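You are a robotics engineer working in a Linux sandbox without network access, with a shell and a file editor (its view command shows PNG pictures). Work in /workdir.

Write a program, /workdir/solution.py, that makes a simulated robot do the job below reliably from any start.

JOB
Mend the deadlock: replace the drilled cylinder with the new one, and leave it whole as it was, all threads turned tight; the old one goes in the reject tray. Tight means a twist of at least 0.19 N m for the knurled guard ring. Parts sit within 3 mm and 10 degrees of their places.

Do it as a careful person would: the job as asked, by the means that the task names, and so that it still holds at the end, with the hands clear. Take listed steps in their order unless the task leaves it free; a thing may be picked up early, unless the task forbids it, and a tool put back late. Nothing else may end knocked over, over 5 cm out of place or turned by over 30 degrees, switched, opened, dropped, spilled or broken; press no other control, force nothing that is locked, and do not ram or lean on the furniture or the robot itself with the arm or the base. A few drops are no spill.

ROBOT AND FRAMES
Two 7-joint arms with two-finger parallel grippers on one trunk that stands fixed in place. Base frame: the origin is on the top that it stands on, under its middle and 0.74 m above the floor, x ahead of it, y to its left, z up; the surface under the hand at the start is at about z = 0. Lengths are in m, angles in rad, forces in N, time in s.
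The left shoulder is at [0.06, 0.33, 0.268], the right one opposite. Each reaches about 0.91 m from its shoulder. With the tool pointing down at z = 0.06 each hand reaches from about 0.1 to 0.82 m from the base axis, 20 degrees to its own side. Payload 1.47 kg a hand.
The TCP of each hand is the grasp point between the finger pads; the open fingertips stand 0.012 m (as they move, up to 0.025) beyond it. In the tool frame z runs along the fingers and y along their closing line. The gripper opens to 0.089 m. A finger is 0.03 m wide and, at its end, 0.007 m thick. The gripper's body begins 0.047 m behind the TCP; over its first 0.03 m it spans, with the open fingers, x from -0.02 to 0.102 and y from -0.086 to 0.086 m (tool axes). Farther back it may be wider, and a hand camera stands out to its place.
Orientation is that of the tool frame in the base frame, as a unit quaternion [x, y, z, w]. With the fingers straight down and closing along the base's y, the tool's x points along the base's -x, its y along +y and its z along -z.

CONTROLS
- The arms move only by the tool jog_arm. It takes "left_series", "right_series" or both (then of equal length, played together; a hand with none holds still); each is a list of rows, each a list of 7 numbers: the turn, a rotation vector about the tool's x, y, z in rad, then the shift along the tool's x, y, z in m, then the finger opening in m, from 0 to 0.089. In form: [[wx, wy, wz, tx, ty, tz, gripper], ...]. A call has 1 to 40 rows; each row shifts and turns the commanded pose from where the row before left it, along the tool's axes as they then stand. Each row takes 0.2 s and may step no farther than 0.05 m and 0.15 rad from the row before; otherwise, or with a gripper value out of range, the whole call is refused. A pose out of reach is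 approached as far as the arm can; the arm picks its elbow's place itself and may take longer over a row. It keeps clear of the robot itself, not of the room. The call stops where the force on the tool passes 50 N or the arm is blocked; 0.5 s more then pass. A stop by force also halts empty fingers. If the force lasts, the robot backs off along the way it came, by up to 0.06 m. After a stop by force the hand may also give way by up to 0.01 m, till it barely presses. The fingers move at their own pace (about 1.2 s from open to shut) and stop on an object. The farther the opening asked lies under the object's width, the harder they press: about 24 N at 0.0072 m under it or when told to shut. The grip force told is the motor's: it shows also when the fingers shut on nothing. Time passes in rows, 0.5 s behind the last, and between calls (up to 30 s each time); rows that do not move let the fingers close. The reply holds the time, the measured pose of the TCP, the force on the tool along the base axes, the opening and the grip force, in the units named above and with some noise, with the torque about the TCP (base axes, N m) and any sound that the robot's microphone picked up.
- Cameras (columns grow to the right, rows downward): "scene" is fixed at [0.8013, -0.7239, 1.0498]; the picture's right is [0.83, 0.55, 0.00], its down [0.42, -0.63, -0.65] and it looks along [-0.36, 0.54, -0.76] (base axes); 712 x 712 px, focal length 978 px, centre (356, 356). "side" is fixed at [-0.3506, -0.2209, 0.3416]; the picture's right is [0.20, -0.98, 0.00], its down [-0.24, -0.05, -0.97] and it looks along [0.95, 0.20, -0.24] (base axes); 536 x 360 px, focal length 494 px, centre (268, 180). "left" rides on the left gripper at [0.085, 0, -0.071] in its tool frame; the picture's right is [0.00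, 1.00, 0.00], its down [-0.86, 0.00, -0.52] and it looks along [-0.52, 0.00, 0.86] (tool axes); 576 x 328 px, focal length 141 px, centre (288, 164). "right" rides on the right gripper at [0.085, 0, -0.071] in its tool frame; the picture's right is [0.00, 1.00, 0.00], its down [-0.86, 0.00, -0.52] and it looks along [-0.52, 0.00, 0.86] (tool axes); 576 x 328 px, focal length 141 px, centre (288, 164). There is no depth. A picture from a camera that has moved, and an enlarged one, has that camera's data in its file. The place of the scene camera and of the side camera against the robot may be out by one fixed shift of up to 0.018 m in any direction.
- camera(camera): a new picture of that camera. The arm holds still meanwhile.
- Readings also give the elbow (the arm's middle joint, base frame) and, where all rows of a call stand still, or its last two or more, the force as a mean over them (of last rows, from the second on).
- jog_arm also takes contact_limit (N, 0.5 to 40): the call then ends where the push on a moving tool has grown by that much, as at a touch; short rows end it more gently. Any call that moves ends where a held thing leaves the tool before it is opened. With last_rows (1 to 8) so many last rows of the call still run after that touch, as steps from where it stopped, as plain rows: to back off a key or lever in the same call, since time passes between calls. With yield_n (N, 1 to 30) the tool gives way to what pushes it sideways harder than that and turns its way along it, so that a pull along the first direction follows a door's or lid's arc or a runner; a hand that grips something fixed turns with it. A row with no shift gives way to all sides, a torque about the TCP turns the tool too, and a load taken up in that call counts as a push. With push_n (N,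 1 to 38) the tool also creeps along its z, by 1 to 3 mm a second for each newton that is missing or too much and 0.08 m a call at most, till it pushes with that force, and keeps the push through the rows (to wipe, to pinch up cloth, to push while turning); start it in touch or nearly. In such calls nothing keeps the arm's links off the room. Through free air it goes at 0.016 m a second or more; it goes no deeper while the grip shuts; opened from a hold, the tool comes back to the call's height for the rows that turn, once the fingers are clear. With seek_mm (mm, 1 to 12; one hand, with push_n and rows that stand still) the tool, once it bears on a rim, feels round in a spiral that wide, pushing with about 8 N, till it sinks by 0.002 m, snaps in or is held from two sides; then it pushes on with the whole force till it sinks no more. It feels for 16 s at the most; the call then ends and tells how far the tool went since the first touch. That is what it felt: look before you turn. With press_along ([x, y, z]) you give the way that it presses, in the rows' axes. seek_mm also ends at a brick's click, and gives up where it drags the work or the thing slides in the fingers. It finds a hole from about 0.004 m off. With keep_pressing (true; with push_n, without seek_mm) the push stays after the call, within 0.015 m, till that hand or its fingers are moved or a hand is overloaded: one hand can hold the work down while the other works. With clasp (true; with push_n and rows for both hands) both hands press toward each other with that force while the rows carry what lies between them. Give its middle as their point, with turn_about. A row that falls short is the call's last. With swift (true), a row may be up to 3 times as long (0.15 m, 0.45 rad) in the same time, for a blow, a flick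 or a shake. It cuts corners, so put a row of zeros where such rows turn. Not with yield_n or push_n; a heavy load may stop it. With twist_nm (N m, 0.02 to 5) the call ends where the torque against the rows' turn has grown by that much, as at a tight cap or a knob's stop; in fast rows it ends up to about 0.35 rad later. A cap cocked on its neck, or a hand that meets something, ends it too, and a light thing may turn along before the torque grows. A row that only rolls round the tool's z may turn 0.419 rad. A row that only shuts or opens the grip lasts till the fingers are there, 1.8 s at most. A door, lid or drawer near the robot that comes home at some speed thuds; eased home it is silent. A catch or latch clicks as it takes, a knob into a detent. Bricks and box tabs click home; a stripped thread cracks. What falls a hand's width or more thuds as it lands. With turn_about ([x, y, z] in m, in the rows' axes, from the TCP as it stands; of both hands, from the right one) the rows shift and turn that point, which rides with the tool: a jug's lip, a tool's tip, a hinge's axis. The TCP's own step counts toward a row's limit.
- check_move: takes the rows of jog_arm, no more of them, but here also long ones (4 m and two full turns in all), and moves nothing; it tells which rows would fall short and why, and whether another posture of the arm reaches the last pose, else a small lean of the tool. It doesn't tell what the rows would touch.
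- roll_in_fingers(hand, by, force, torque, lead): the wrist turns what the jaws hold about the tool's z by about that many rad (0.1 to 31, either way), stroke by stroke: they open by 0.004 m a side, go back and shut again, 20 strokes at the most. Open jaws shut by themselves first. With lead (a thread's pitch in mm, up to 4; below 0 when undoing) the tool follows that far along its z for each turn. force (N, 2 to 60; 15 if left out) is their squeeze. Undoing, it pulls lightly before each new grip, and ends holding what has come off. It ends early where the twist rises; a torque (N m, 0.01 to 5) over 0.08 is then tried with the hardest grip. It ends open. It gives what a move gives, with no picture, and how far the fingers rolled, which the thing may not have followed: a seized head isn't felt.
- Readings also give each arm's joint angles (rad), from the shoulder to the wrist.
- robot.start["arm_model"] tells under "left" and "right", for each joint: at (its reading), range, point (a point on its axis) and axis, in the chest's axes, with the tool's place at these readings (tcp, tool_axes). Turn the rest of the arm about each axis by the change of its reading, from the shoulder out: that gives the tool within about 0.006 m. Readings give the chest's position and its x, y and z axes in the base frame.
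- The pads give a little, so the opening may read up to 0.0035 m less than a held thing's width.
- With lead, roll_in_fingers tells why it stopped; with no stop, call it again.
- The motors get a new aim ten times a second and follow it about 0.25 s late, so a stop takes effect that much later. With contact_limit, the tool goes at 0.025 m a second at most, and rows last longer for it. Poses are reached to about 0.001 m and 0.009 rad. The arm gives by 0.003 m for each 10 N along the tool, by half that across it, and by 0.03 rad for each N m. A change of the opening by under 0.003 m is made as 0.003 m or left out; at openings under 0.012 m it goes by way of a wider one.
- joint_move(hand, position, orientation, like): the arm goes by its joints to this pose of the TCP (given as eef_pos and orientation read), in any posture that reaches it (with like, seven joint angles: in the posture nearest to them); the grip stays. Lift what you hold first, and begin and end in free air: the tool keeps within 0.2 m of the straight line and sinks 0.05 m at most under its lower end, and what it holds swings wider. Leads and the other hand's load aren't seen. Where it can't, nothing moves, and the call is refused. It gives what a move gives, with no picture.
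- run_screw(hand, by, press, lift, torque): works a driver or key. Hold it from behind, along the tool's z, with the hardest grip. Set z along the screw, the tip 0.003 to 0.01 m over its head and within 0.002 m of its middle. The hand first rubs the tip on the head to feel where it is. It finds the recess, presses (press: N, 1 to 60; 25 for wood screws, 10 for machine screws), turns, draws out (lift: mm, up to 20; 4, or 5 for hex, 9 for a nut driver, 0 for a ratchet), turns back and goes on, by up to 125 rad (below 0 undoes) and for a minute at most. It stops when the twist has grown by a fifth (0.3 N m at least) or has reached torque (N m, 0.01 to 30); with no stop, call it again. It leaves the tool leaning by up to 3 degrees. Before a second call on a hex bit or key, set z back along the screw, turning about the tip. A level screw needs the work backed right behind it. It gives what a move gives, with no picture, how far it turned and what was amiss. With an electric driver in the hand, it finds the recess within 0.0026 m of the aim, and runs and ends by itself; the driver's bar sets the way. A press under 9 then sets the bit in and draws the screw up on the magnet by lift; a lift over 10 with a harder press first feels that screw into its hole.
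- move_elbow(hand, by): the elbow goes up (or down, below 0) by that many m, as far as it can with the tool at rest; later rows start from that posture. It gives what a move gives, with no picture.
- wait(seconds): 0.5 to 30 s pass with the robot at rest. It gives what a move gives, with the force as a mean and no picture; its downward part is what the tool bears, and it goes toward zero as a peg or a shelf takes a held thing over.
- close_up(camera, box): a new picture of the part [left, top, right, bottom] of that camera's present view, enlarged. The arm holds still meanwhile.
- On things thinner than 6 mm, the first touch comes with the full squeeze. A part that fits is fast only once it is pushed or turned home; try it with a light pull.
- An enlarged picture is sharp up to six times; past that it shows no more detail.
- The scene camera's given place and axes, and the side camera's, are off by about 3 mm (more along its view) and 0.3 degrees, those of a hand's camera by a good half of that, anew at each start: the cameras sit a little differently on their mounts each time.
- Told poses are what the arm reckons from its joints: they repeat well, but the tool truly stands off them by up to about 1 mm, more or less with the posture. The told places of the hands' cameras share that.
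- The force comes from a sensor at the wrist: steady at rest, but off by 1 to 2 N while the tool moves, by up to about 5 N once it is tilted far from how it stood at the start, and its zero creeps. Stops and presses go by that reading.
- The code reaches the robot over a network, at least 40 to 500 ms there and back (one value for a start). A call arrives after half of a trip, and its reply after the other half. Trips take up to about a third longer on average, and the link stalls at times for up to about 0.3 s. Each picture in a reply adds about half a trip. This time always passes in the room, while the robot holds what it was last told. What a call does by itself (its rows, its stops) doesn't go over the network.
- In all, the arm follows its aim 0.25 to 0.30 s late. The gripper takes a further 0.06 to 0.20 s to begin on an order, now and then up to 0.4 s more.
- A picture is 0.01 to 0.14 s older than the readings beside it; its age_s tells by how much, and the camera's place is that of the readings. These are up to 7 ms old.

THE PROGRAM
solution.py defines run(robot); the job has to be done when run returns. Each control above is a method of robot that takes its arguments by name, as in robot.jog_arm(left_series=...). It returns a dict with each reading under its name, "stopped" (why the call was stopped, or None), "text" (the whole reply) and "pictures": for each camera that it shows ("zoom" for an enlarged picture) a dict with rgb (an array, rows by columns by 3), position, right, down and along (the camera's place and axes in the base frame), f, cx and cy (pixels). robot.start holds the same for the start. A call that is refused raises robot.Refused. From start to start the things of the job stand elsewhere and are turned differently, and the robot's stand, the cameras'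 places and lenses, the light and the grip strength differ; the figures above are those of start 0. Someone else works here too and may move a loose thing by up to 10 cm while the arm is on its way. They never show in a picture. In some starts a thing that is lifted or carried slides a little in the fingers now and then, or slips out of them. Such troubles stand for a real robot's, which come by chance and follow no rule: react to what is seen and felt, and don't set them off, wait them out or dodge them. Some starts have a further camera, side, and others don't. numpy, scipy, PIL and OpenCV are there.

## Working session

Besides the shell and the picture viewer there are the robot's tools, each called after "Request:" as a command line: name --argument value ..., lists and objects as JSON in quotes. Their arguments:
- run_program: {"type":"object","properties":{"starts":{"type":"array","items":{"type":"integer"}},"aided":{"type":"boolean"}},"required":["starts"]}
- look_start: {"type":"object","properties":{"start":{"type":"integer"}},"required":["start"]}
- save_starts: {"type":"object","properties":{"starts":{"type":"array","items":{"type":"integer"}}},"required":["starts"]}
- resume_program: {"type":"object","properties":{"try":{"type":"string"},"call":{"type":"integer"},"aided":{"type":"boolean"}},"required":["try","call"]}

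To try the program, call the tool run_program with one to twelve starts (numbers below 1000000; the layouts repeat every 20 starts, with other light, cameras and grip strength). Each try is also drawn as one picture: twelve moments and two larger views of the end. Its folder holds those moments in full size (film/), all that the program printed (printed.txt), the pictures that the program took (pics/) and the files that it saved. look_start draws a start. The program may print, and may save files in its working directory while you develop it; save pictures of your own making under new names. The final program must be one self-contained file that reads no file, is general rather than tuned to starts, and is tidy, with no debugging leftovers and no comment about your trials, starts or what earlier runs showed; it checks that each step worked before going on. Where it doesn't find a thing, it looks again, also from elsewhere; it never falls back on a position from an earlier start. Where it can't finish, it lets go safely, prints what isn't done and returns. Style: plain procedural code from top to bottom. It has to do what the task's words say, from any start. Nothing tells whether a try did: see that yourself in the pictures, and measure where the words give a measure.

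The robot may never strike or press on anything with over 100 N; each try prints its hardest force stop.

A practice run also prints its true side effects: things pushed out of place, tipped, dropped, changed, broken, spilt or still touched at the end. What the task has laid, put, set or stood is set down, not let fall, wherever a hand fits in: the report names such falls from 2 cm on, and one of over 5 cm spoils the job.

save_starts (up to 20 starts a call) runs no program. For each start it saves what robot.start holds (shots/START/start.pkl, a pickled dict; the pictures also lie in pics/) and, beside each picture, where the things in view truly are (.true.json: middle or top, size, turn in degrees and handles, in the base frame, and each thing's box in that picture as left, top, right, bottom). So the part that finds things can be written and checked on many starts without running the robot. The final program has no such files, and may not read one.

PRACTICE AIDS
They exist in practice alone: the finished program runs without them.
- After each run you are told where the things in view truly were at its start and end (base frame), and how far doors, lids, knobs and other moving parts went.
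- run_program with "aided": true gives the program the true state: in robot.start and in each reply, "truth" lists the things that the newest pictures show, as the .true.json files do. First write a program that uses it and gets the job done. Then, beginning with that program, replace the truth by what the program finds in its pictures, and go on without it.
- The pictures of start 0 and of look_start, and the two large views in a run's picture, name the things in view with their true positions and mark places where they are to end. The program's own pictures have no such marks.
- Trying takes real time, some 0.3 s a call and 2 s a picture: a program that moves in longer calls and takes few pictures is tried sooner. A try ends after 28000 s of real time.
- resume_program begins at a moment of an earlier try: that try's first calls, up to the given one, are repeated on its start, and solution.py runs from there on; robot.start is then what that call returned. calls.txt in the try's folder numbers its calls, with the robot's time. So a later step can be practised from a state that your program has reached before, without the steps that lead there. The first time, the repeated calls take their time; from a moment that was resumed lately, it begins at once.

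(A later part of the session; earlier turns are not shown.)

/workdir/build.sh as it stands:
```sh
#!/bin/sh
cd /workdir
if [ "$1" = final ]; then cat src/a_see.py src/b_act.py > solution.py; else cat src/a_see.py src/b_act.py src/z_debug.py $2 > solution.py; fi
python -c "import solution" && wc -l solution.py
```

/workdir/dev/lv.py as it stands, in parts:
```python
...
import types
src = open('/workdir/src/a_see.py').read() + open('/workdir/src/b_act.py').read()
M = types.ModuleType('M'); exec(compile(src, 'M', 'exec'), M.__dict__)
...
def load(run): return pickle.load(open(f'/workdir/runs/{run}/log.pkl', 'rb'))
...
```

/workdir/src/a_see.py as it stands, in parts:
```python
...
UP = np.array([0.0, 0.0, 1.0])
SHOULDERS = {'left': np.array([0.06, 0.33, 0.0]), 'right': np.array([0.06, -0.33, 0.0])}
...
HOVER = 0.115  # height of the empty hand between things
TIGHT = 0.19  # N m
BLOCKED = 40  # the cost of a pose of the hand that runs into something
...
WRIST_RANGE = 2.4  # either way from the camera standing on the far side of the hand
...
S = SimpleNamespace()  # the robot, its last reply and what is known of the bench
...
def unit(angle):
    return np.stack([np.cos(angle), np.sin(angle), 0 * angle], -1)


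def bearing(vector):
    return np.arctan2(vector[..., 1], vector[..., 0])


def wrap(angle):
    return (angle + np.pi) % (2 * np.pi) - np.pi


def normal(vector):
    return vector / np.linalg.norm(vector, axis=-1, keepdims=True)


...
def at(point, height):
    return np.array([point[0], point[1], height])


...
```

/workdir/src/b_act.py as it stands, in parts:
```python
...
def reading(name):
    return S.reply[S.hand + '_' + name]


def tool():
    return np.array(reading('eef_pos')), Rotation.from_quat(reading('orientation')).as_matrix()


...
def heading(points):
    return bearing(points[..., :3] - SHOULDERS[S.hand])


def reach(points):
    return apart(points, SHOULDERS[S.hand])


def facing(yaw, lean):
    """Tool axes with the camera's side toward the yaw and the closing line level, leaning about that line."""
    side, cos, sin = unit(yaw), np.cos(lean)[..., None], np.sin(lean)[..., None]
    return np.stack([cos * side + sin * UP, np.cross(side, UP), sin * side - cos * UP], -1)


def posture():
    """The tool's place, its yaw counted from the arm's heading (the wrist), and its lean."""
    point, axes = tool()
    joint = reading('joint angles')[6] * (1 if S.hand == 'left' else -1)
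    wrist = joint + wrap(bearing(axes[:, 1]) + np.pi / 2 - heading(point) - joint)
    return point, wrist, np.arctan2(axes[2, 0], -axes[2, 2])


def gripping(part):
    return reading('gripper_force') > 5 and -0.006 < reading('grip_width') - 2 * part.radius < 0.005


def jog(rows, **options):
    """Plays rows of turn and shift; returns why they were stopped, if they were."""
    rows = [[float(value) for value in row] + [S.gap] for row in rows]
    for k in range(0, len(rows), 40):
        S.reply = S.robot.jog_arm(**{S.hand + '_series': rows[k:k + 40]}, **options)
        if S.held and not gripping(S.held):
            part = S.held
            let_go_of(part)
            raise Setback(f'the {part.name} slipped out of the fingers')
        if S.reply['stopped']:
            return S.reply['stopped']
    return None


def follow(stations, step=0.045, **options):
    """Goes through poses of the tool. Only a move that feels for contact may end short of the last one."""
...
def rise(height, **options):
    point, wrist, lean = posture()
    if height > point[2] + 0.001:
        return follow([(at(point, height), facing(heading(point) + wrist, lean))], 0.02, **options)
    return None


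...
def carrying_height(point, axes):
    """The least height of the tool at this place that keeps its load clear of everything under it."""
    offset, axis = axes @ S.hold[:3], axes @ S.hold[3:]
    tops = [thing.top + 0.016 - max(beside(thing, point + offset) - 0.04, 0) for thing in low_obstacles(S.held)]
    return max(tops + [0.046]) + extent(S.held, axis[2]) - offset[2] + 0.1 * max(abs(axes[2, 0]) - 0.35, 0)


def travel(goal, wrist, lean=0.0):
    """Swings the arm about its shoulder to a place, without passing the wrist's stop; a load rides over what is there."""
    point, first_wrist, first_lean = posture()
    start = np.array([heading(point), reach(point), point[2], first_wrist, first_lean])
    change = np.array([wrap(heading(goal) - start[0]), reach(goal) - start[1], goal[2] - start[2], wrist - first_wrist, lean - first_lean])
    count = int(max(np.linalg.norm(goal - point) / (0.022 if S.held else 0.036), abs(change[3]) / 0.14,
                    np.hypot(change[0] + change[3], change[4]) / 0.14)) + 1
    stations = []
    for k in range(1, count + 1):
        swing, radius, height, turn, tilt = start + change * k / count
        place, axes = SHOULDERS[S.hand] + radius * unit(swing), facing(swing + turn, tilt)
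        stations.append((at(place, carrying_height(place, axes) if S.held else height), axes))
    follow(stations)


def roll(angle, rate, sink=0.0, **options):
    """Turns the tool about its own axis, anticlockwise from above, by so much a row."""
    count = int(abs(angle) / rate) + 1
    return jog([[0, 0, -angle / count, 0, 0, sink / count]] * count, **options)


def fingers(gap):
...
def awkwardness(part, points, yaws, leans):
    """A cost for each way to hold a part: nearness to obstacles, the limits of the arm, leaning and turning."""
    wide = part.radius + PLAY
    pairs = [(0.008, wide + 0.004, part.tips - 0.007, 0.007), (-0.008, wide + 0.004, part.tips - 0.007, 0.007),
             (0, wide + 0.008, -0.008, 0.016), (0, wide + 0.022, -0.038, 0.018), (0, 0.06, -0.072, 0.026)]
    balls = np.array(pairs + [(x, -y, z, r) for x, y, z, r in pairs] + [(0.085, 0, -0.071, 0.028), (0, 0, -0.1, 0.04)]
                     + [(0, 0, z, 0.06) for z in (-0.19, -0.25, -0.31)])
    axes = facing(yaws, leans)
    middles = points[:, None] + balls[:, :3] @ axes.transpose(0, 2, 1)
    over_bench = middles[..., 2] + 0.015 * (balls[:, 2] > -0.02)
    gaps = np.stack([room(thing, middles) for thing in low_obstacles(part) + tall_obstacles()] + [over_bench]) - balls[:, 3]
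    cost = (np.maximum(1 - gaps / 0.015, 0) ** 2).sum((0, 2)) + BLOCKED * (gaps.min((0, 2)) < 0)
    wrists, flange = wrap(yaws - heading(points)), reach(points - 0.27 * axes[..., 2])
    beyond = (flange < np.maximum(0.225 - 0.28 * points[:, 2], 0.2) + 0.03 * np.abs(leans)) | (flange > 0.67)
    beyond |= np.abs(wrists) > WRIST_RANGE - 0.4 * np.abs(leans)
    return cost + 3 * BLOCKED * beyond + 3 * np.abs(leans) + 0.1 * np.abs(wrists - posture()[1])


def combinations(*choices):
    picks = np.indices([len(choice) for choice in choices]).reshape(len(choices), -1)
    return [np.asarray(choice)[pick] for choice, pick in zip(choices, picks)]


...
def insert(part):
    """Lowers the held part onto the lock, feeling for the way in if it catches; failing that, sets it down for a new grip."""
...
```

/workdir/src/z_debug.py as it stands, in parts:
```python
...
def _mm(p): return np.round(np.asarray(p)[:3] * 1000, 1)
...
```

```bash
cd /workdir && ls runs | tail -30; for s in 20 22 25 28; do echo "=== $s"; f=$(ls -d runs/012_*start$s* 2>/dev/null | head -1); [ -z "$f" ] && f=$(ls -d runs/012_*$s | head -1); echo $f; grep -n -m3 "fell short" $f/printed.txt; n=$(grep -n -m1 "fell short" $f/printed.txt | cut -d: -f1); sed -n "$((n-9)),$((n+4))p" $f/printed.txt | cut -c1-330; done
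```

```text
008_start5
008_start8
010_start0
010_start12
010_start14
010_start3
011_start0
011_start1
011_start10
011_start12
011_start13
011_start15
011_start16
011_start18
011_start19
011_start4
011_start7
011_start9
012_start20
012_start21
012_start22
012_start23
012_start25
012_start26
012_start28
012_start30
012_start31
012_start32
012_start34
012_start37
=== 20
runs/012_start20
66:the arm fell short (out of reach); trying again
71:the arm fell short (out of reach); trying again
75:the arm fell short (out of reach); trying again
 123.6 DROP guard ring free u 0.100 v -0.159 lean 0.88
 130.6  jog r 1  [ 542.  -211.5  125.6] F [-0.9, -1.0, -0.8] Tz 0.12 w 0.0716 0.1 q7 -2.201 heard: thud
 131.6  jog r 1  [ 542.3 -210.7  135.1] F [-0.8, -0.9, -0.9] Tz 0.11 w 0.0716 0.2 q7 -2.203 
 131.6 BRING guard ring lock
 131.6 LOOK_AROUND [ 551.2 -210.    28. ] 0.04
 142.1   fit study guard ring s=0.59 [ 574.9 -209.2   15.4] dir 31.7 tilt 0.4 ERR [-0.1 -1.2  0.4] yaw -165.0 tilt 0 n=1963 2.2s
 142.1 PICK guard ring lock
 142.1    plan_grip [ 574.9 -209.2   25.9] wrist 0.70 lean 0.00
 146.3  jog r 1  [ 551.3 -209.4  118.3] F [-0.1, 0.3, 0.1] Tz -0.01 w 0.07 0.0 q7 -3.067 
the arm fell short (out of reach); trying again
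 147.7  jog r 1  [ 551.9 -210.3  118.5] F [-0.1, 0.2, 0.0] Tz -0.01 w 0.086 0.1 q7 -3.061 
 148.6  jog r 1  [ 550.9 -209.5  124.8] F [0.1, 0.2, 0.0] Tz -0.01 w 0.086 0.0 q7 -3.06 
 148.6    plan_grip [ 574.9 -209.2   25.9] wrist 0.70 lean 0.00
 150.2  jog r 1  [ 551.1 -209.1  124. ] F [0.1, 0.2, -0.1] Tz 0.0 w 0.0887 0.1 q7 -3.054 
=== 22
runs/012_start22
62:the arm fell short (out of reach); trying again
69:the arm fell short (out of reach); trying again
86:the arm fell short (out of reach); trying again
 109.9    plan_grip [ 459.1 -336.3   25.2] wrist 2.20 lean 0.00
 111.6  jog r 1  [ 458.7 -336.3  114.4] F [0.4, 0.2, -0.1] Tz 0.0 w 0.0699 0.1 q7 -2.183 
 115.9  jog r 18 {'contact_limit': 6} [ 459.  -336.4   24.9] F [0.4, 0.3, 0.1] Tz 0.01 w 0.0699 0.1 q7 -2.292 
 117.7  jog r 1  [ 458.9 -336.3   24.8] F [0.6, 0.1, -0.2] Tz 0.0 w 0.0549 26.0 q7 -2.292 
 121.5   fit check_hold guard ring s=0.51 [ 284.2 -212.3  100.2] dir 170.5 tilt 0.4 ERR [ 1.2 -0.3  0.2] yaw -41.0 tilt 0 n=132 0.1s
 121.5   fit check_hold guard ring s=0.56 [ 283.5 -211.9  100.7] dir -39.2 tilt 0.5 ERR [0.5 0.1 0.7] yaw -41.0 tilt 0 n=1188 0.2s
 121.5    check_hold news 0.8 hold [-0.8  0.1 10.4] tilt -0.1
 121.5 READY guard ring after 13 s ([0.283, -0.212, 0.1], -41.0, 0)
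 121.5 DROP guard ring top u -0.036 v -0.049 lean 0.54
the arm fell short (out of reach); trying again
 126.6 BRING guard ring lock
 127.8   fit check_hold guard ring s=0.51 [ 284.6 -212.   101.5] dir 117.9 tilt 0.3 ERR [ 0.6 -1.   0.5] yaw -173.0 tilt 0 n=132 0.1s
 127.8   fit check_hold guard ring s=0.52 [ 284.7 -211.9  101.6] dir 149.9 tilt 0.4 ERR [ 0.7 -0.9  0.6] yaw -173.0 tilt 0 n=1188 0.2s
 127.8    check_hold news 1.2 hold [0.3 0.1 9.9] tilt -0.1
=== 25
runs/012_start25
160:the arm fell short (stopped in row 3 (right hand): the arm was blocked (arm near the robot's body); the commanded pose is now the measured one); trying again
163:the arm fell short (out of reach); trying again
166:the arm fell short (out of reach); trying again
 364.9   fit check_hold guard ring s=0.64 [ 282.1 -282.5  101.1] dir -61.2 tilt 0.1 ERR [ 0.1 -0.5  0.1] yaw 72.0 tilt 0 n=132 0.2s
 364.9   fit check_hold guard ring s=0.67 [ 282.2 -282.1  101.4] dir -113.5 tilt 0.7 ERR [ 0.2 -0.1  0.4] yaw 72.0 tilt 0 n=1188 0.2s
 364.9    check_hold news 0.5 hold [-0.1  0.2 10.8] tilt -0.0
 364.9 READY guard ring after 123 s ([0.282, -0.282, 0.101], 72.0, 0)
 364.9 DROP guard ring case u -0.053 v -0.064 lean 0.50
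 371.7  jog r 1  [ 199.7 -285.3  111.5] F [0.1, 0.2, 0.2] Tz -0.01 w 0.0725 0.1 q7 3.026 
 372.9 BRING guard ring lock
 372.9    plan_grip [ 203.7 -289.7   71.6] wrist -0.10 lean -0.30
 374.4  jog r 14  [ 200.5 -285.5  133.2] F [0.1, 0.3, 0.3] Tz -0.03 w 0.0888 0.1 q7 2.84 stopped in row 3 (right hand): the arm was blocked (arm near the robot's body)
the arm fell short (stopped in row 3 (right hand): the arm was blocked (arm near the robot's body); the commanded pose is now the measured one); trying again
 375.4  jog r 1  [ 200.6 -285.4  133.4] F [0.3, 0.3, 0.1] Tz -0.04 w 0.0888 0.1 q7 2.84 
 375.4    plan_grip [ 203.7 -289.7   71.6] wrist -0.10 lean -0.30
the arm fell short (out of reach); trying again
 377.6  jog r 1  [ 200.3 -285.6  132.5] F [0.0, 0.0, 0.3] Tz -0.02 w 0.0888 0.2 q7 2.787 
=== 28
runs/012_start28
65:the arm fell short (out of reach); trying again
69:the arm fell short (out of reach); trying again
72:the arm fell short (out of reach); trying again
  96.4   fit keyway_turn keyway s=0.19 [ 269.1 -251.9   16.5] dir -11.9 tilt 90.0 ERR [ 15.1 -11.9   2.5] yaw 48.0 tilt 90 n=79 0.0s
  96.4 PICK new cylinder lock
  96.4    plan_grip [ 257.6 -241.4   30.5] wrist 1.97 lean 0.30 BLOCKED
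  96.4    plan_grip [ 255.7 -239.2   28.9] wrist 2.20 lean 0.10
  99.3  jog r 1  [ 255.5 -238.9  115.2] F [0.1, 0.0, 0.5] Tz -0.01 w 0.0628 0.0 q7 -2.534 
 102.9  jog r 18 {'contact_limit': 6} [ 255.5 -239.8   50.5] F [-0.6, -0.3, 2.8] Tz 0.03 w 0.0633 0.0 q7 -2.56 stopped in row 15 (right hand): the force on the tool changed by as much as was asked
the fingers met something on their way to the new cylinder; trying again
 104.2  jog r 1  [ 256.2 -239.2   50.4] F [0.3, 0.0, 0.4] Tz 0.0 w 0.0792 0.0 q7 -2.557 
 105.6    plan_grip [ 243.7 -225.9   42.7] wrist -1.38 lean 0.60
the arm fell short (out of reach); trying again
 110.8  jog r 1  [ 252.  -233.1  121.6] F [-0.1, 0.1, 0.1] Tz -0.02 w 0.0888 0.1 q7 0.087 
 111.6  jog r 1  [ 251.4 -232.4  124.6] F [0.0, 0.2, 0.1] Tz -0.02 w 0.0888 0.1 q7 0.089 
 111.6    plan_grip [ 243.7 -225.9   42.7] wrist -1.38 lean 0.60
the arm fell short (out of reach); trying again
```

```bash
cd /workdir && python dev/kin.py | head -48; python - <<'E'
import pickle
st=pickle.load(open('/workdir/shots/0/start.pkl','rb'))
print(st['arm_model']['left']['range'])
E
head -20 runs/012_start20/calls.txt
```

```text
left [-0.0409  0.3299  1.1503] 
 [[-1.     -0.0001 -0.0001]
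 [ 0.0001 -1.     -0.0001]
 [-0.0001 -0.0001  1.    ]] 
 [[ 0.06    0.33    0.268 ]
 [ 0.06    0.33    0.268 ]
 [ 0.06    0.33    0.5611]
 [ 0.1125  0.33    0.5611]
 [ 0.0351  0.3301  0.9035]
 [ 0.0351  0.3301  0.9035]
 [-0.0409  0.33    1.0005]] 
 [[ 0.      0.     -1.    ]
 [ 0.      1.      0.    ]
 [ 0.0001 -0.     -1.    ]
 [ 0.      1.     -0.    ]
 [ 0.0001 -0.     -1.    ]
 [ 0.      1.     -0.    ]
 [ 0.0001  0.0001 -1.    ]]
right [-0.0411 -0.33    1.1504] 
 [[-1.     -0.0001  0.    ]
 [ 0.0001 -1.      0.0001]
 [ 0.      0.0001  1.    ]] 
 [[ 0.06   -0.33    0.268 ]
 [ 0.06   -0.33    0.268 ]
 [ 0.06   -0.33    0.561 ]
 [ 0.1125 -0.3301  0.561 ]
 [ 0.035  -0.33    0.9035]
 [ 0.035  -0.33    0.9035]
 [-0.041  -0.33    1.0006]] 
 [[ 0.      0.      1.    ]
 [ 0.0001  1.      0.    ]
 [-0.0001 -0.      1.    ]
 [ 0.      1.      0.    ]
 [-0.0001 -0.      1.    ]
 [ 0.0001  1.     -0.    ]
 [ 0.      0.0001  1.    ]]
(array([ 0.3336, -0.161 ,  0.0851]), array([[-0.7077, -0.7065,  0.0014],
       [-0.7065,  0.7077,  0.0015],
       [-0.002 ,  0.0001, -1.    ]]))
right 0.025 0.1 [-1.9165  3.5415  1.5236] 0.00040123
right 0.025 0.12 [-1.8379  3.5415  1.4402] 4.135e-05
right 0.025 0.14 [-1.1685  3.4325  0.8776] 0.0
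right 0.025 0.16 [-0.8083  3.3408  0.6091] 0.0
right 0.025 0.18 [-0.6101  3.2648  0.4869] 0.0
right 0.025 0.2 [-0.4731  3.1938  0.4209] 0.0
right 0.025 0.22 [-0.3676  3.1251  0.3841] 0.0
right 0.025 0.25 [-0.2421  3.0237  0.36  ] 0.0
right 0.055 0.1 [-2.6945  3.5415  2.2969] 6.948e-05
[[-3.05433, 3.05433], [-2.02458, 2.05949], [-3.05433, 3.05433], [-0.05236, 3.15905], [-3.05433, 3.05433], [-1.65806, 3.10669], [-3.05433, 3.05433]]
1 3.5 s jog_arm
2 4.7 s jog_arm
3 6.7 s jog_arm
4 8.7 s jog_arm
5 8.9 s camera
6 12.8 s jog_arm
7 13.0 s camera
8 17.2 s jog_arm
9 17.4 s camera
10 24.3 s jog_arm
11 24.5 s close_up
12 28.7 s jog_arm
13 29.0 s close_up
14 33.1 s jog_arm
15 33.3 s close_up
16 35.4 s jog_arm
17 35.7 s close_up
18 38.5 s jog_arm
19 38.8 s close_up
20 43.0 s jog_arm
```

```bash
cd /workdir && cp src/b_act.py /tmp/b_act_v2.py && cp src/a_see.py /tmp/a_see_v2.py && python - <<'E'
import re
p='src/b_act.py'; s=open(p).read()
old=s[s.index('def posture():'):s.index('def gripping(')]
new='''def posture():
    """The tool's place, its yaw counted from the arm's heading (the wrist), and its lean."""
    point, axes = tool()
    joints = reading('joint angles')
    rolled = (joints[6] + joints[4] * np.cos(joints[5])) * np.sign(SHOULDERS[S.hand][1])
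    wrist = rolled + wrap(bearing(axes[:, 1]) + np.pi / 2 - heading(point) - rolled)
    return point, wrist, np.arctan2(axes[2, 0], -axes[2, 2])


def arm_shape(points, yaws, leans):
    """For poses of the tool, with the elbow up: the span from shoulder to wrist, the wrist's bend and its last joint."""
    axes = facing(yaws, leans)
    along, forearm = axes[..., 2], unit(heading(points))
    for _ in range(5):
        offset = normal(forearm - (forearm * along).sum(-1, keepdims=True) * along)
        centre = points - 0.247 * along - 0.076 * offset - SHOULDERS[S.hand] - 0.268 * UP
        span = np.linalg.norm(centre, axis=-1, keepdims=True)
        pitch = np.arccos(centre[..., 2:] / span) + np.arccos(np.minimum((span ** 2 + 0.0347) / (0.7024 * span), 1)) + 0.2225
        forearm = np.sin(pitch) * unit(bearing(centre)) + np.cos(pitch) * UP
    wrists = wrap(yaws - heading(points))
    last = np.arctan2((offset * axes[..., 1]).sum(-1), (offset * axes[..., 0]).sum(-1))
    return span[..., 0], np.arccos((forearm * along).sum(-1)), wrists + wrap(last - wrists)


'''
s=s.replace(old,new)
old=s[s.index('def travel('):s.index('def roll(')]
new='''def travel(goal, wrist, lean=0.0):
    """Swings the arm about its shoulder to a place; the hand turns only while upright, and a load rides over what is there."""
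    point, first_wrist, first_lean = posture()
    first = np.array([heading(point), reach(point), point[2], first_wrist, first_lean])
    last = np.array([first[0] + wrap(heading(goal) - first[0]), reach(goal), goal[2], wrist, lean])
    corners = [first, last]
    if max(abs(first_lean), abs(lean)) > 0.08 and abs(wrist - first_wrist) > 0.15:
        corners[1:1] = [np.r_[end[0], max(end[1], NEAREST), end[2:4], 0] for end in corners]
    stations = []
    for start, end in zip(corners, corners[1:]):
        change = end - start
        length = np.linalg.norm([change[0] * (start[1] + end[1]) / 2, change[1], 0 if S.held else change[2]])
        count = int(max(length / (0.022 if S.held else 0.036), abs(change[3]) / 0.14, np.hypot(change[0] + change[3], change[4]) / 0.14)) + 1
        for k in range(1, count + 1):
            swing, radius, height, turn, tilt = start + change * k / count
            place, axes = SHOULDERS[S.hand] + radius * unit(swing), facing(swing + turn, tilt)
            stations.append((at(place, carrying_height(place, axes) if S.held else height), axes))
    follow(stations)


'''
s=s.replace(old,new)
open(p,'w').write(s)
p='src/a_see.py'; s=open(p).read()
s=s.replace("TIGHT = 0.19","NEAREST = 0.215  # the upright hand comes no nearer to its shoulder's axis\nTIGHT = 0.19")
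open(p,'w').write(s)
E
cat > /tmp/t1.py <<'E'
import sys; sys.path.insert(0,'/workdir/dev')
from lv import M; import kin, numpy as np
np.set_printoptions(precision=2,suppress=True,linewidth=200)
rng=np.random.default_rng(0)
for h in ('left','right'):
    M.S.hand=h; m=kin.st['arm_model'][h]
    for _ in range(8):
        q=np.array([rng.uniform(-1,1),rng.uniform(-.3,.6),0,rng.uniform(1.8,3),rng.uniform(-1.5,1.5),rng.uniform(.4,1.3),0])
        # pick q7 with level closing line
        best=min(np.linspace(-3,3,601),key=lambda a:abs(kin.fk(m,np.r_[q[:6],a])[1][2,1]))
        q[6]=best; p,R,pts,_=kin.fk(m,q)
        yaw=M.bearing(R[:,1])+np.pi/2; lean=np.arctan2(R[2,0],-R[2,2])
        sp,b,l=M.arm_shape(p[None],np.array([yaw]),np.array([lean]))
        print(h,q,'wrist %.2f lean %.2f'%(M.wrap(yaw-M.heading(p)),lean),'span %.3f/%.3f'%(sp[0],np.linalg.norm(pts[4]-pts[0])),'bend',b,'last',l, 'ref %.2f'%((q[6]+q[4]*np.cos(q[5]))*(1 if h=='left' else -1)))
E
python /tmp/t1.py
```

```text
left [ 0.27 -0.06  0.    1.85 -1.45  1.13 -1.42] wrist -2.31 lean -1.37 span 0.487/0.487 bend [1.13] last [-1.42] ref -2.04
left [0.83 0.25 0.   2.68 0.13 1.24 0.03] wrist 0.40 lean -1.02 span 0.277/0.277 bend [1.24] last [0.03] ref 0.07
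left [ 0.63 -0.3   0.    2.83 -1.4   1.06  2.44] wrist 0.87 lean 1.06 span 0.232/0.232 bend [1.06] last [2.44] ref 1.75
left [-0.65  0.48  0.    2.45 -0.6   0.78  2.93] wrist 2.14 lean 0.61 span 0.340/0.340 bend [0.78] last [2.93] ref 2.50
left [-0.94 -0.19  0.    2.6   0.44  0.95 -2.32] wrist -1.81 lean 0.40 span 0.297/0.297 bend [0.95] last [-2.32] ref -2.06
left [-0.23  0.6   0.    2.98  0.56  0.99 -0.23] wrist 2.75 lean -1.36 span 0.188/0.188 bend [0.99] last [-0.23] ref 0.08
left [0.38 0.05 0.   1.96 0.66 0.87 1.8 ] wrist 2.32 lean -0.61 span 0.462/0.462 bend [0.87] last [1.8] ref 2.23
left [-0.38  0.14  0.    2.87  1.3   0.72  0.21] wrist 1.90 lean -0.70 span 0.220/0.220 bend [0.72] last [0.21] ref 1.19
right [ 0.14 -0.01  0.    2.51 -0.49  0.75 -1.04] wrist 1.56 lean -0.33 span 0.322/0.322 bend [0.75] last [1.04] ref 1.39
right [ 0.78 -0.1   0.    2.55 -1.25  1.15 -0.77] wrist 2.08 lean -1.05 span 0.313/0.313 bend [1.15] last [0.77] ref 1.28
right [ 0.57 -0.08  0.    2.85 -1.32  0.7  -0.59] wrist 2.11 lean -0.70 span 0.224/0.225 bend [0.7] last [0.59] ref 1.60
right [-0.7   0.11  0.    2.76 -0.81  0.45 -0.69] wrist 1.54 lean -0.32 span 0.253/0.253 bend [0.45] last [0.7] ref 1.42
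right [-0.19 -0.12  0.    1.91  0.24  0.67  2.78] wrist -2.95 lean -0.71 span 0.474/0.474 bend [0.67] last [-2.78] ref -2.97
right [ 0.34 -0.12  0.    2.93 -0.4   0.49  2.54] wrist -2.08 lean 0.23 span 0.202/0.202 bend [0.5] last [-2.54] ref -2.18
right [ 0.26  0.53  0.    2.33  1.36  0.85 -2.77] wrist 1.21 lean 0.83 span 0.372/0.372 bend [0.85] last [2.76] ref 1.87
right [-0.15  0.26  0.    2.99  1.35  0.81  3.  ] wrist 1.05 lean 0.84 span 0.182/0.183 bend [0.81] last [3.28] ref -3.92
```

```bash
cd /workdir && cat > /tmp/t2.py <<'E'
import sys; sys.path.insert(0,'/workdir/dev')
from lv import M; import numpy as np
np.set_printoptions(precision=2,suppress=True,linewidth=220)
M.S.hand='right'
w=np.arange(0,3.1,0.2); print('            ',w)
for lean in (0.95,0.6,0.3,-0.3,-0.6):
  for r in (0.18,0.25,0.35,0.45,0.55,0.65):
    for z in (0.03,):
        p=np.tile(M.SHOULDERS['right']+[r,0,z],(len(w),1))
        sp,b,l=M.arm_shape(p,w,lean+0*w)
        bm=np.min([M.arm_shape(p+[0,0,dz],w,f*lean+0*w)[1] for f in np.linspace(0,1,7) for dz in (0,0.09)],0)
        print('lean',lean,'r',r,'span',sp[[0,8,15]]); print('     bend min',bm); print('     last    ',l)
E
python /tmp/t2.py | head -60
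```

```text
             [0.  0.2 0.4 0.6 0.8 1.  1.2 1.4 1.6 1.8 2.  2.2 2.4 2.6 2.8 3. ]
lean 0.95 r 0.18 span [0.04 0.24 0.34]
     bend min [0.   0.09 0.27 0.28 0.51 0.53 0.53 0.53 0.53 0.53 0.53 0.53 0.53 0.53 0.53 0.53]
     last     [-3.14  3.3   2.82  2.98  3.    3.    2.99  2.98  2.97  2.97  2.98  3.    3.02  3.05  3.08  3.12]
lean 0.95 r 0.25 span [0.1  0.29 0.41]
     bend min [0.06 0.06 0.13 0.16 0.25 0.31 0.36 0.39 0.39 0.39 0.39 0.39 0.39 0.39 0.39 0.39]
     last     [-3.14  3.06  3.02  2.99  2.97  2.94  2.92  2.9   2.89  2.9   2.91  2.93  2.97  3.01  3.05  3.1 ]
lean 0.95 r 0.35 span [0.2  0.37 0.51]
     bend min [0.   0.12 0.13 0.17 0.26 0.33 0.38 0.42 0.42 0.42 0.42 0.42 0.42 0.42 0.42 0.42]
     last     [-3.14  3.06  2.99  2.92  2.87  2.82  2.79  2.77  2.76  2.77  2.8   2.83  2.88  2.94  3.01  3.09]
lean 0.95 r 0.45 span [0.3  0.45 0.61]
     bend min [0.01 0.09 0.14 0.23 0.32 0.41 0.47 0.52 0.53 0.53 0.53 0.53 0.53 0.53 0.53 0.53]
     last     [-3.14  3.01  2.9   2.8   2.73  2.68  2.64  2.62  2.62  2.63  2.66  2.71  2.77  2.85  2.95  3.06]
lean 0.95 r 0.55 span [0.39 0.54 0.71]
     bend min [0.01 0.14 0.18 0.29 0.42 0.52 0.62 0.67 0.69 0.69 0.69 0.69 0.69 0.69 0.69 0.69]
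     last     [-3.14  2.93  2.76  2.64  2.55  2.5   2.47  2.45  2.45  2.46  2.49  2.52  2.55  2.7   2.85  3.02]
lean 0.95 r 0.65 span [0.49 0.62 0.81]
     bend min [0.01 0.13 0.23 0.37 0.52 0.66 0.8  0.89 0.92 0.92 0.92 0.92 0.92 0.92 0.92 0.92]
     last     [-3.14  2.77  2.54  2.41  2.33  2.28  2.25  2.23  2.21  2.14  2.25  2.38  2.52  2.67  2.84  3.01]
lean 0.6 r 0.18 span [0.08 0.17 0.26]
     bend min [0.   0.06 0.32 0.22 0.51 0.52 0.53 0.53 0.53 0.53 0.53 0.53 0.53 0.53 0.53 0.53]
     last     [ 0.   -2.24 -0.34  1.4   2.16  2.43  2.56  2.64  2.71  2.77  2.83  2.88  2.93  2.99  3.04  3.1 ]
lean 0.6 r 0.25 span [0.17 0.23 0.33]
     bend min [0.09 0.14 0.12 0.16 0.25 0.31 0.36 0.39 0.39 0.39 0.39 0.39 0.39 0.39 0.39 0.39]
     last     [-3.14  2.75  2.61  2.51  2.49  2.52  2.56  2.61  2.66  2.71  2.77  2.83  2.89  2.95  3.02  3.09]
lean 0.6 r 0.35 span [0.27 0.32 0.43]
     bend min [0.03 0.1  0.13 0.17 0.25 0.32 0.38 0.41 0.42 0.42 0.42 0.42 0.42 0.42 0.42 0.42]
     last     [-3.14  2.76  2.55  2.47  2.44  2.45  2.47  2.51  2.56  2.61  2.67  2.74  2.82  2.9   2.99  3.08]
lean 0.6 r 0.45 span [0.37 0.41 0.53]
     bend min [0.   0.09 0.15 0.22 0.32 0.41 0.47 0.52 0.53 0.53 0.53 0.53 0.53 0.53 0.53 0.53]
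     last     [-3.14  2.29  2.23  2.23  2.25  2.28  2.32  2.37  2.42  2.49  2.57  2.65  2.75  2.85  2.95  3.06]
lean 0.6 r 0.55 span [0.36 0.51 0.63]
     bend min [0.02 0.1  0.18 0.29 0.41 0.52 0.61 0.67 0.69 0.69 0.69 0.69 0.69 0.69 0.69 0.69]
     last     [0.   1.06 1.62 1.91 2.01 2.08 2.14 2.2  2.28 2.36 2.45 2.54 2.65 2.77 2.9  3.04]
lean 0.6 r 0.65 span [0.45 0.6  0.73]
     bend min [0.04 0.12 0.22 0.37 0.52 0.66 0.79 0.89 0.92 0.92 0.92 0.92 0.92 0.92 0.92 0.92]
     last     [0.   0.44 1.21 1.61 1.75 1.85 1.93 2.02 2.1  2.18 2.23 2.37 2.52 2.69 2.85 3.02]
lean 0.3 r 0.18 span [0.04 0.13 0.18]
     bend min [0.43 0.27 0.34 0.46 0.51 0.52 0.53 0.53 0.53 0.53 0.53 0.53 0.53 0.53 0.53 0.53]
     last     [ 0.   -0.62  0.21  0.63  1.19  1.59  1.86  2.08  2.25  2.4   2.53  2.65  2.76  2.87  2.97  3.07]
lean 0.3 r 0.25 span [0.11 0.2  0.25]
     bend min [0.01 0.14 0.14 0.16 0.24 0.31 0.36 0.38 0.39 0.39 0.39 0.39 0.39 0.39 0.39 0.39]
     last     [0.   0.09 0.66 1.33 1.65 1.84 2.   2.15 2.28 2.4  2.52 2.63 2.74 2.85 2.96 3.07]
lean 0.3 r 0.35 span [0.21 0.29 0.35]
     bend min [0.01 0.09 0.12 0.17 0.25 0.32 0.38 0.41 0.42 0.42 0.42 0.42 0.42 0.42 0.42 0.42]
     last     [0.   0.19 0.67 1.28 1.62 1.81 1.96 2.09 2.22 2.34 2.46 2.58 2.7  2.82 2.94 3.06]
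lean 0.3 r 0.45 span [0.31 0.39 0.45]
     bend min [0.04 0.09 0.15 0.23 0.32 0.41 0.47 0.52 0.53 0.53 0.53 0.53 0.53 0.53 0.53 0.53]
     last     [0.   0.16 0.83 1.24 1.48 1.67 1.83 1.98 2.12 2.25 2.38 2.52 2.65 2.78 2.91 3.05]
lean 0.3 r 0.55 span [0.41 0.48 0.55]
     bend min [0.19 0.21 0.27 0.35 0.43 0.52 0.61 0.67 0.69 0.69 0.69 0.69 0.69 0.69 0.69 0.69]
     last     [0.   0.43 0.79 1.08 1.31 1.51 1.69 1.85 2.01 2.15 2.3  2.45 2.59 2.74 2.89 3.04]
lean 0.3 r 0.65 span [0.5  0.58 0.65]
     bend min [0.38 0.4  0.45 0.52 0.6  0.7  0.8  0.89 0.92 0.92 0.92 0.92 0.92 0.92 0.92 0.92]
     last     [0.   0.34 0.65 0.92 1.16 1.37 1.55 1.73 1.89 2.05 2.21 2.36 2.52 2.68 2.85 3.02]
lean -0.3 r 0.18 span [0.18 0.12 0.11]
     bend min [0.53 0.53 0.53 0.53 0.53 0.53 0.53 0.53 0.53 0.53 0.53 0.52 0.5  0.42 0.31 0.26]
     last     [0.   0.1  0.2  0.31 0.42 0.53 0.65 0.79 0.94 1.12 1.35 1.65 2.1  2.63 3.11 4.14]
lean -0.3 r 0.25 span [0.25 0.19 0.11]
     bend min [0.39 0.39 0.39 0.39 0.39 0.39 0.39 0.39 0.39 0.38 0.35 0.29 0.22 0.14 0.14 0.13]
```

```bash
cd /workdir && python - <<'E'
p='src/b_act.py'; s=open(p).read()
old=s[s.index("    wrists, flange = wrap("):s.index("def combinations(")]
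new='''    wrists = wrap(yaws - heading(points))
    beyond = np.abs(wrists) > WRIST_RANGE
    for lift, share in ((0, 1), (0.09, 1), (0.09, 0.65), (0.09, 0.3)):
        span, bend, last = arm_shape(points + lift * UP, yaws, share * leans)
        beyond |= (bend < 0.25) | (np.abs(last) > 2.85) | (share == 1) & ((span < 0.145) | (span > 0.625))
    return cost + 3 * BLOCKED * beyond + 3 * np.abs(leans) + 0.1 * np.abs(wrists - posture()[1])


'''
s=s.replace(old,new); open(p,'w').write(s)
E
cat > dev/x_kin.py <<'E'


def _scenario(robot):
    vars(S).update(robot=robot, reply=robot.start, hand='right', gap=0.089, held=None, camera_error=np.zeros(3), lock=None, tray=None, leaflet=None, where={}, turn={}, taken=[], balked=[])
    rng = np.random.default_rng(int(abs(robot.start['right_eef_pos'][1]) * 1e4))
    def show(tag, p, w, l):
        sh = arm_shape(p[None], np.array([heading(p) + w]), np.array([l]))
        print('%5.1f' % S.reply['time_s'], tag, 'r %.2f z %.2f w %.2f l %.2f' % (reach(p), p[2], w, l), 'model span %.2f bend %.2f last %.2f' % tuple(x[0] for x in sh), 'q', reading('joint angles'), 'post %.2f %.2f' % posture()[1:], 'err', _mm(tool()[0] - p))
    show('start', *posture())
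    p = SHOULDERS['right'] + 0.4 * unit(-0.45) + 0.31 * UP
    travel(p, 0.0); show('up', p, 0.0, 0.0)
    n = 0
    while n < 26:
        r, w, l = rng.uniform(0.16, 0.6), rng.uniform(-2.4, 2.4), rng.choice([0.95, 0.95, -0.6, -0.6, 0.5, -0.3, 0.3, 0.0])
        p = SHOULDERS['right'] + r * unit(rng.uniform(-0.6, -0.35)) + 0.05 * UP
        bad = False
        for lift, share in ((0, 1), (0.09, 1), (0.09, 0.65), (0.09, 0.3)):
            span, bend, last = arm_shape(p[None] + lift * UP, np.array([heading(p) + w]), np.array([share * l]))
            bad |= bool((bend < 0.25) | (np.abs(last) > 2.85) | (share == 1) & ((span < 0.145) | (span > 0.625)))
        if bad: continue
        n += 1
        try:
            travel(at(p, 0.13), w, l); show('hover', at(p, 0.13), w, l)
            follow([(p, facing(heading(p) + w, l))], 0.02); show('  low', p, w, l)
            rise(0.13)
        except Setback as s:
            show('FAIL %s' % s, p, w, l)
            r_ = robot.check_move(right_series=[[0, 0, 3.0, 0, 0, 0, 0.089]]); print({k: v for k, v in r_.items() if k not in S.reply or k in ('text', 'stopped')})
            try: rise(0.3)
            except Setback as s: print(s)
            home = SHOULDERS['right'] + 0.4 * unit(-0.45) + 0.33 * UP
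            S.reply = robot.joint_move(hand='right', position=[float(x) for x in home], orientation=[float(x) for x in Rotation.from_matrix(facing(np.float64(-0.45), np.float64(0))).as_quat()], like=[-0.45, -0.1, 0, 2.0, 0, 1.2, 0])
            show('reset', home, 0.0, 0.0)
    r_ = robot.check_move(right_series=[[0, 0, 0, 0.9, 0, 0, 0.089]]); print({k: v for k, v in r_.items() if k not in S.reply or k in ('text', 'stopped')})
_run = _scenario
E
./build.sh dev dev/x_kin.py
```

```text
1194 solution.py
```

Request:
run_program --starts '[11,14,17]' --aided true

```text
start 11: the program ran to its end; ended at 234 s after 80 calls; force stops 0; side effects: none; picture: runs/013_start11/film.png
truly, at the start (base frame, m): new cylinder middle [0.162, -0.041, 0.02], turned 106.0 degrees; knurled guard ring middle [0.25, 0.15, 0.059], turned -90.0 degrees; drilled cylinder middle [0.249, 0.15, 0.05], turned -90.0 degrees; door scrap top [0.245, 0.35, 0.004], turned -90.0 degrees; reject tray middle [0.245, 0.35, 0.015], turned -90.0 degrees; leaflet middle [0.476, 0.24, 0.133], turned -92.0 degrees
truly, at the end (base frame, m): new cylinder middle [0.162, -0.041, 0.02], turned 106.0 degrees; knurled guard ring middle [0.25, 0.15, 0.059], turned -90.0 degrees; drilled cylinder middle [0.249, 0.15, 0.05], turned -90.0 degrees; door scrap top [0.245, 0.35, 0.004], turned -90.0 degrees; reject tray middle [0.245, 0.35, 0.015], turned -90.0 degrees; leaflet middle [0.476, 0.24, 0.133], turned -92.0 degrees; door viewer box middle [0.705, -0.4, 0.04], turned -83.0 degrees
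4]
187.1   low r 0.58 z 0.05 w 0.80 l 0.30 model span 0.46 bend 0.51 last 1.23 q [-0.344, 0.508, -0.166, 1.969, 0.602, 0.543, -1.318] post 0.80 0.30 err [-0.3 -0.  -0.7]
191.3 hover r 0.32 z 0.13 w 0.94 l -0.60 model span 0.36 bend 1.29 last 0.48 q [0.0, -0.003, -0.279, 2.365, -0.382, 1.29, -0.48] post 0.94 -0.60 err [0.1 0.4 1.1]
193.1   low r 0.32 z 0.05 w 0.94 l -0.60 model span 0.35 bend 1.07 last 0.39 q [-0.017, 0.197, -0.279, 2.412, -0.375, 1.049, -0.436] post 0.94 -0.61 err [ 0.1  0.4 -0.1]
198.8 hover r 0.44 z 0.13 w 1.45 l 0.95 model span 0.41 bend 1.26 last 2.44 q [-0.37, 0.346, -0.656, 2.154, 1.098, 1.419, -2.525] post 1.45 0.95 err [0.9 0.5 0.5]
200.7   low r 0.44 z 0.05 w 1.45 l 0.95 model span 0.42 bend 1.16 last 2.59 q [-0.41, 0.565, -0.607, 2.131, 1.232, 1.401, -2.691] post 1.45 0.95 err [-0.2 -0.2 -0.4]
209.2 hover r 0.51 z 0.13 w -1.30 l 0.30 model span 0.43 bend 0.82 last -1.68 q [0.681, 0.396, -1.009, 2.098, 0.054, 0.768, 1.347] post -1.30 0.30 err [-0.1 -0.7  0.5]
210.9   low r 0.51 z 0.05 w -1.30 l 0.30 model span 0.43 bend 0.64 last -1.79 q [0.541, 0.562, -0.836, 2.135, 0.199, 0.585, 1.295] post -1.30 0.30 err [ 0.6  0.2 -0.4]
216.6 hover r 0.26 z 0.13 w 0.29 l 0.00 model span 0.22 bend 0.87 last 0.29 q [0.278, -0.799, -0.773, 2.843, -0.623, 1.021, 0.201] post 0.29 0.01 err [ 0.  -0.5  0.2]
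218.5   low r 0.26 z 0.05 w 0.29 l 0.00 model span 0.19 bend 0.49 last 0.29 q [0.354, -0.471, -0.974, 2.923, -0.703, 0.627, 0.199] post 0.29 -0.01 err [-0.7  1.1  0.2]
223.0 hover r 0.47 z 0.13 w 0.94 l 0.50 model span 0.36 bend 0.62 last 1.71 q [0.93, -0.642, -1.639, 2.431, -0.393, 0.475, -0.852] post 0.94 0.51 err [-0.4  0.  -0.6]
224.5   low r 0.47 z 0.05 w 0.94 l 0.50 model span 0.36 bend 0.49 last 1.97 q [1.222, -0.677, -2.009, 2.443, -0.489, 0.264, -0.853] post 0.94 0.50 err [-0.8  0.1 -0.7]
230.0 hover r 0.32 z 0.13 w 1.39 l -0.60 model span 0.32 bend 1.14 last 0.71 q [0.71, -0.169, -0.782, 2.506, -0.675, 1.204, -0.621] post 1.39 -0.60 err [-0.2  0.8  0. ]
231.7   low r 0.32 z 0.05 w 1.39 l -0.60 model span 0.31 bend 0.92 last 0.56 q [0.679, 0.138, -0.796, 2.559, -0.574, 0.869, -0.642] post 1.39 -0.60 err [ 0.5 -0.4 -0.1]
{'stopped': None, 'text': 'right hand would fall short: row 1 (row 1: the arm is stretched; short by 0.397 m and 0.0 rad; no clear posture reaches the last pose from here)', 'right hand would fall short': 'row 1 (row 1: the arm is stretched; short by 0.397 m and 0.0 rad; no clear posture reaches the last pose from here)'}

start 14: the program ran to its end; ended at 222 s after 80 calls; force stops 0; side effects: none; picture: runs/013_start14/film.png
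truly, at the start (base frame, m): new cylinder middle [0.225, -0.046, 0.02], turned -5.0 degrees; knurled guard ring middle [0.2, 0.15, 0.059], turned -90.0 degrees; drilled cylinder middle [0.198, 0.15, 0.05], turned -90.0 degrees; door scrap top [0.195, 0.35, 0.004], turned -90.0 degrees; door viewer box middle [0.655, -0.4, 0.04], turned -83.0 degrees; leaflet middle [0.506, 0.253, 0.133], turned -72.0 degrees; reject tray middle [0.195, 0.35, 0.015], turned -90.0 degrees; door chain box middle [0.655, 0.71, 0.035], turned -97.0 degrees
truly, at the end (base frame, m): new cylinder middle [0.225, -0.046, 0.02], turned -5.0 degrees; knurled guard ring middle [0.2, 0.15, 0.059], turned -90.0 degrees; drilled cylinder middle [0.198, 0.15, 0.05], turned -90.0 degrees; door scrap top [0.195, 0.35, 0.004], turned -90.0 degrees; leaflet middle [0.506, 0.253, 0.133], turned -72.0 degrees; reject tray middle [0.195, 0.35, 0.015], turned -90.0 degrees; door viewer box middle [0.655, -0.4, 0.04], turned -83.0 degrees; door chain box middle [0.655, 0.71, 0.035], turned -97.0 degrees
170.7   low r 0.55 z 0.05 w -0.96 l 0.30 model span 0.44 bend 0.55 last -1.44 q [-0.618, 0.454, 0.077, 2.04, -0.559, 0.553, 1.475] post -0.96 0.30 err [-0.3 -0.7 -0.4]
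173.8 hover r 0.52 z 0.13 w -1.04 l 0.00 model span 0.46 bend 0.88 last -1.04 q [-0.733, 0.286, 0.208, 1.979, -0.079, 0.881, 1.1] post -1.04 0.00 err [0.8 0.8 0.2]
175.7   low r 0.52 z 0.05 w -1.04 l 0.00 model span 0.45 bend 0.68 last -1.04 q [-0.747, 0.436, 0.213, 2.03, -0.141, 0.691, 1.138] post -1.04 0.00 err [-0.8 -0.4 -0.4]
179.6 hover r 0.48 z 0.13 w -0.15 l 0.00 model span 0.42 bend 0.84 last -0.15 q [-0.827, 0.171, 0.318, 2.142, -0.068, 0.836, 0.208] post -0.16 0.00 err [-0.1  0.4  0. ]
181.3   low r 0.48 z 0.05 w -0.15 l 0.00 model span 0.41 bend 0.63 last -0.15 q [-0.834, 0.342, 0.316, 2.19, -0.171, 0.632, 0.279] post -0.16 0.00 err [ 0.6  0.1 -0.3]
186.6 hover r 0.57 z 0.13 w 1.05 l 0.30 model span 0.47 bend 0.77 last 1.40 q [-1.11, 0.426, 0.649, 1.941, 0.026, 0.724, -1.157] post 1.05 0.30 err [ 0.1  0.2 -0.6]
188.1   low r 0.57 z 0.05 w 1.05 l 0.30 model span 0.46 bend 0.61 last 1.51 q [-1.044, 0.581, 0.569, 1.972, -0.045, 0.552, -1.15] post 1.05 0.30 err [ 0.2  0.1 -0.3]
196.4 hover r 0.58 z 0.13 w -1.76 l 0.50 model span 0.55 bend 1.25 last -2.14 q [-0.234, 0.616, -0.15, 1.51, -0.407, 1.227, 2.091] post -1.76 0.50 err [ 0.2 -0.1  0. ]
198.1   low r 0.58 z 0.05 w -1.76 l 0.50 model span 0.55 bend 1.11 last -2.22 q [-0.255, 0.735, -0.133, 1.55, -0.433, 1.082, 2.162] post -1.76 0.50 err [-0.  -0.1 -0.3]
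207.4 hover r 0.56 z 0.13 w 1.66 l -0.60 model span 0.50 bend 1.09 last 1.06 q [-0.661, 0.483, 0.361, 1.775, -0.838, 1.183, -0.977] post 1.66 -0.60 err [-0.2 -0.5  0. ]
209.9   low r 0.56 z 0.05 w 1.66 l -0.60 model span 0.50 bend 0.96 last 0.95 q [-0.658, 0.628, 0.344, 1.794, -0.949, 1.079, -0.85] post 1.67 -0.60 err [0.2 0.4 0. ]
218.0 hover r 0.23 z 0.13 w 1.21 l -0.60 model span 0.26 bend 1.25 last 0.56 q [-1.171, -0.695, 1.031, 2.752, 0.096, 1.155, -1.063] post 1.20 -0.60 err [-0.4  0.3  0.8]
220.5   low r 0.23 z 0.05 w 1.21 l -0.60 model span 0.24 bend 0.96 last 0.42 q [-1.466, -0.463, 1.389, 2.813, 0.023, 0.846, -0.86] post 1.21 -0.60 err [ 0.5 -0.4  0.2]
{'stopped': None, 'text': 'right hand would fall short: row 1 (row 1: the arm is stretched; short by 0.377 m and 0.0 rad; no clear posture reaches the last pose from here)', 'right hand would fall short': 'row 1 (row 1: the arm is stretched; short by 0.377 m and 0.0 rad; no clear posture reaches the last pose from here)'}

start 17: the program ran to its end; ended at 209 s after 80 calls; force stops 0; side effects: none; picture: runs/013_start17/film.png
truly, at the start (base frame, m): new cylinder middle [0.194, -0.009, 0.02], turned 96.0 degrees; knurled guard ring middle [0.25, 0.15, 0.059], turned -90.0 degrees; drilled cylinder middle [0.249, 0.15, 0.05], turned -90.0 degrees; door scrap top [0.245, 0.35, 0.004], turned -90.0 degrees; leaflet middle [0.548, 0.266, 0.133], turned -108.0 degrees; reject tray middle [0.245, 0.35, 0.015], turned -90.0 degrees
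truly, at the end (base frame, m): new cylinder middle [0.194, -0.009, 0.02], turned 96.0 degrees; knurled guard ring middle [0.25, 0.15, 0.059], turned -90.0 degrees; drilled cylinder middle [0.249, 0.15, 0.05], turned -90.0 degrees; door scrap top [0.245, 0.35, 0.004], turned -90.0 degrees; door viewer box middle [0.705, -0.4, 0.04], turned -83.0 degrees; leaflet middle [0.548, 0.266, 0.133], turned -108.0 degrees; reject tray middle [0.245, 0.35, 0.015], turned -90.0 degrees; packing slip box middle [0.705, -0.8, 0.045], turned -83.0 degrees
 r 0.42 z 0.05 w 1.52 l -0.60 model span 0.38 bend 0.92 last 0.70 q [1.962, -0.524, -2.135, 2.241, -1.094, 1.23, -0.485] post 1.52 -0.60 err [ 0.1  0.7 -0.4]
165.6 hover r 0.52 z 0.13 w -1.31 l -0.30 model span 0.48 bend 1.05 last -1.02 q [1.77, -0.483, -2.325, 1.878, -0.073, 1.012, 1.295] post -1.31 -0.30 err [ 1.2 -0.1  1.2]
167.2   low r 0.52 z 0.05 w -1.31 l -0.30 model span 0.47 bend 0.88 last -0.95 q [1.819, -0.641, -2.393, 1.927, -0.187, 0.843, 1.328] post -1.30 -0.30 err [-0.4  0.1 -0.5]
174.5 hover r 0.24 z 0.13 w 0.90 l -0.60 model span 0.30 bend 1.30 last 0.42 q [2.012, 0.426, -2.142, 2.613, -0.033, 1.232, -0.717] post 0.90 -0.60 err [ 0.4 -0.3  0.1]
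176.1   low r 0.24 z 0.05 w 0.90 l -0.60 model span 0.28 bend 1.03 last 0.32 q [1.698, -0.028, -1.84, 2.649, -0.419, 1.044, -0.295] post 0.90 -0.61 err [-0.3 -0.  -0.6]
182.7 hover r 0.60 z 0.13 w 1.28 l -0.60 model span 0.59 bend 1.44 last 0.92 q [2.519, -0.845, -2.587, 1.232, -0.871, 1.606, -0.768] post 1.27 -0.60 err [-0.2  0.5 -0.7]
184.1   low r 0.60 z 0.05 w 1.28 l -0.60 model span 0.58 bend 1.31 last 0.85 q [2.482, -0.979, -2.539, 1.265, -0.983, 1.522, -0.668] post 1.27 -0.60 err [ 0.5 -0.2 -0.6]
189.1 hover r 0.39 z 0.13 w 0.77 l 0.30 model span 0.29 bend 0.55 last 1.18 q [1.677, 0.307, -2.253, 2.595, 0.775, 0.684, -1.44] post 0.77 0.30 err [ 0.1 -1.3  0.4]
190.7   low r 0.39 z 0.05 w 0.77 l 0.30 model span 0.28 bend 0.31 last 1.44 q [1.587, -0.075, -2.112, 2.663, 0.579, 0.272, -1.347] post 0.77 0.30 err [0.3 1.1 0.6]
198.5 hover r 0.41 z 0.13 w -1.67 l 0.95 model span 0.42 bend 1.39 last -2.53 q [1.124, 1.37, -1.487, 2.185, 0.478, 1.173, 1.511] post -1.67 0.95 err [-0.6  0.3 -0.6]
199.9   low r 0.41 z 0.05 w -1.67 l 0.95 model span 0.42 bend 1.26 last -2.66 q [1.072, 1.421, -1.311, 2.166, 0.578, 1.079, 1.595] post -1.67 0.95 err [0.3 0.2 0.3]
205.5 hover r 0.40 z 0.13 w -0.92 l 0.50 model span 0.29 bend 0.60 last -1.73 q [1.496, 0.899, -1.684, 2.632, 0.817, 0.585, 0.545] post -0.91 0.51 err [-0.5 -1.1 -0.3]
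207.2   low r 0.40 z 0.05 w -0.92 l 0.50 model span 0.30 bend 0.45 last -2.07 q [1.241, 0.805, -1.299, 2.621, 0.984, 0.332, 0.522] post -0.93 0.49 err [ 0.6  1.  -0.7]
{'stopped': None, 'text': 'right hand would fall short: row 1 (row 1: the arm is stretched; short by 0.397 m and 0.0 rad; no clear posture reaches the last pose from here)', 'right hand would fall short': 'row 1 (row 1: the arm is stretched; short by 0.397 m and 0.0 rad; no clear posture reaches the last pose from here)'}
```

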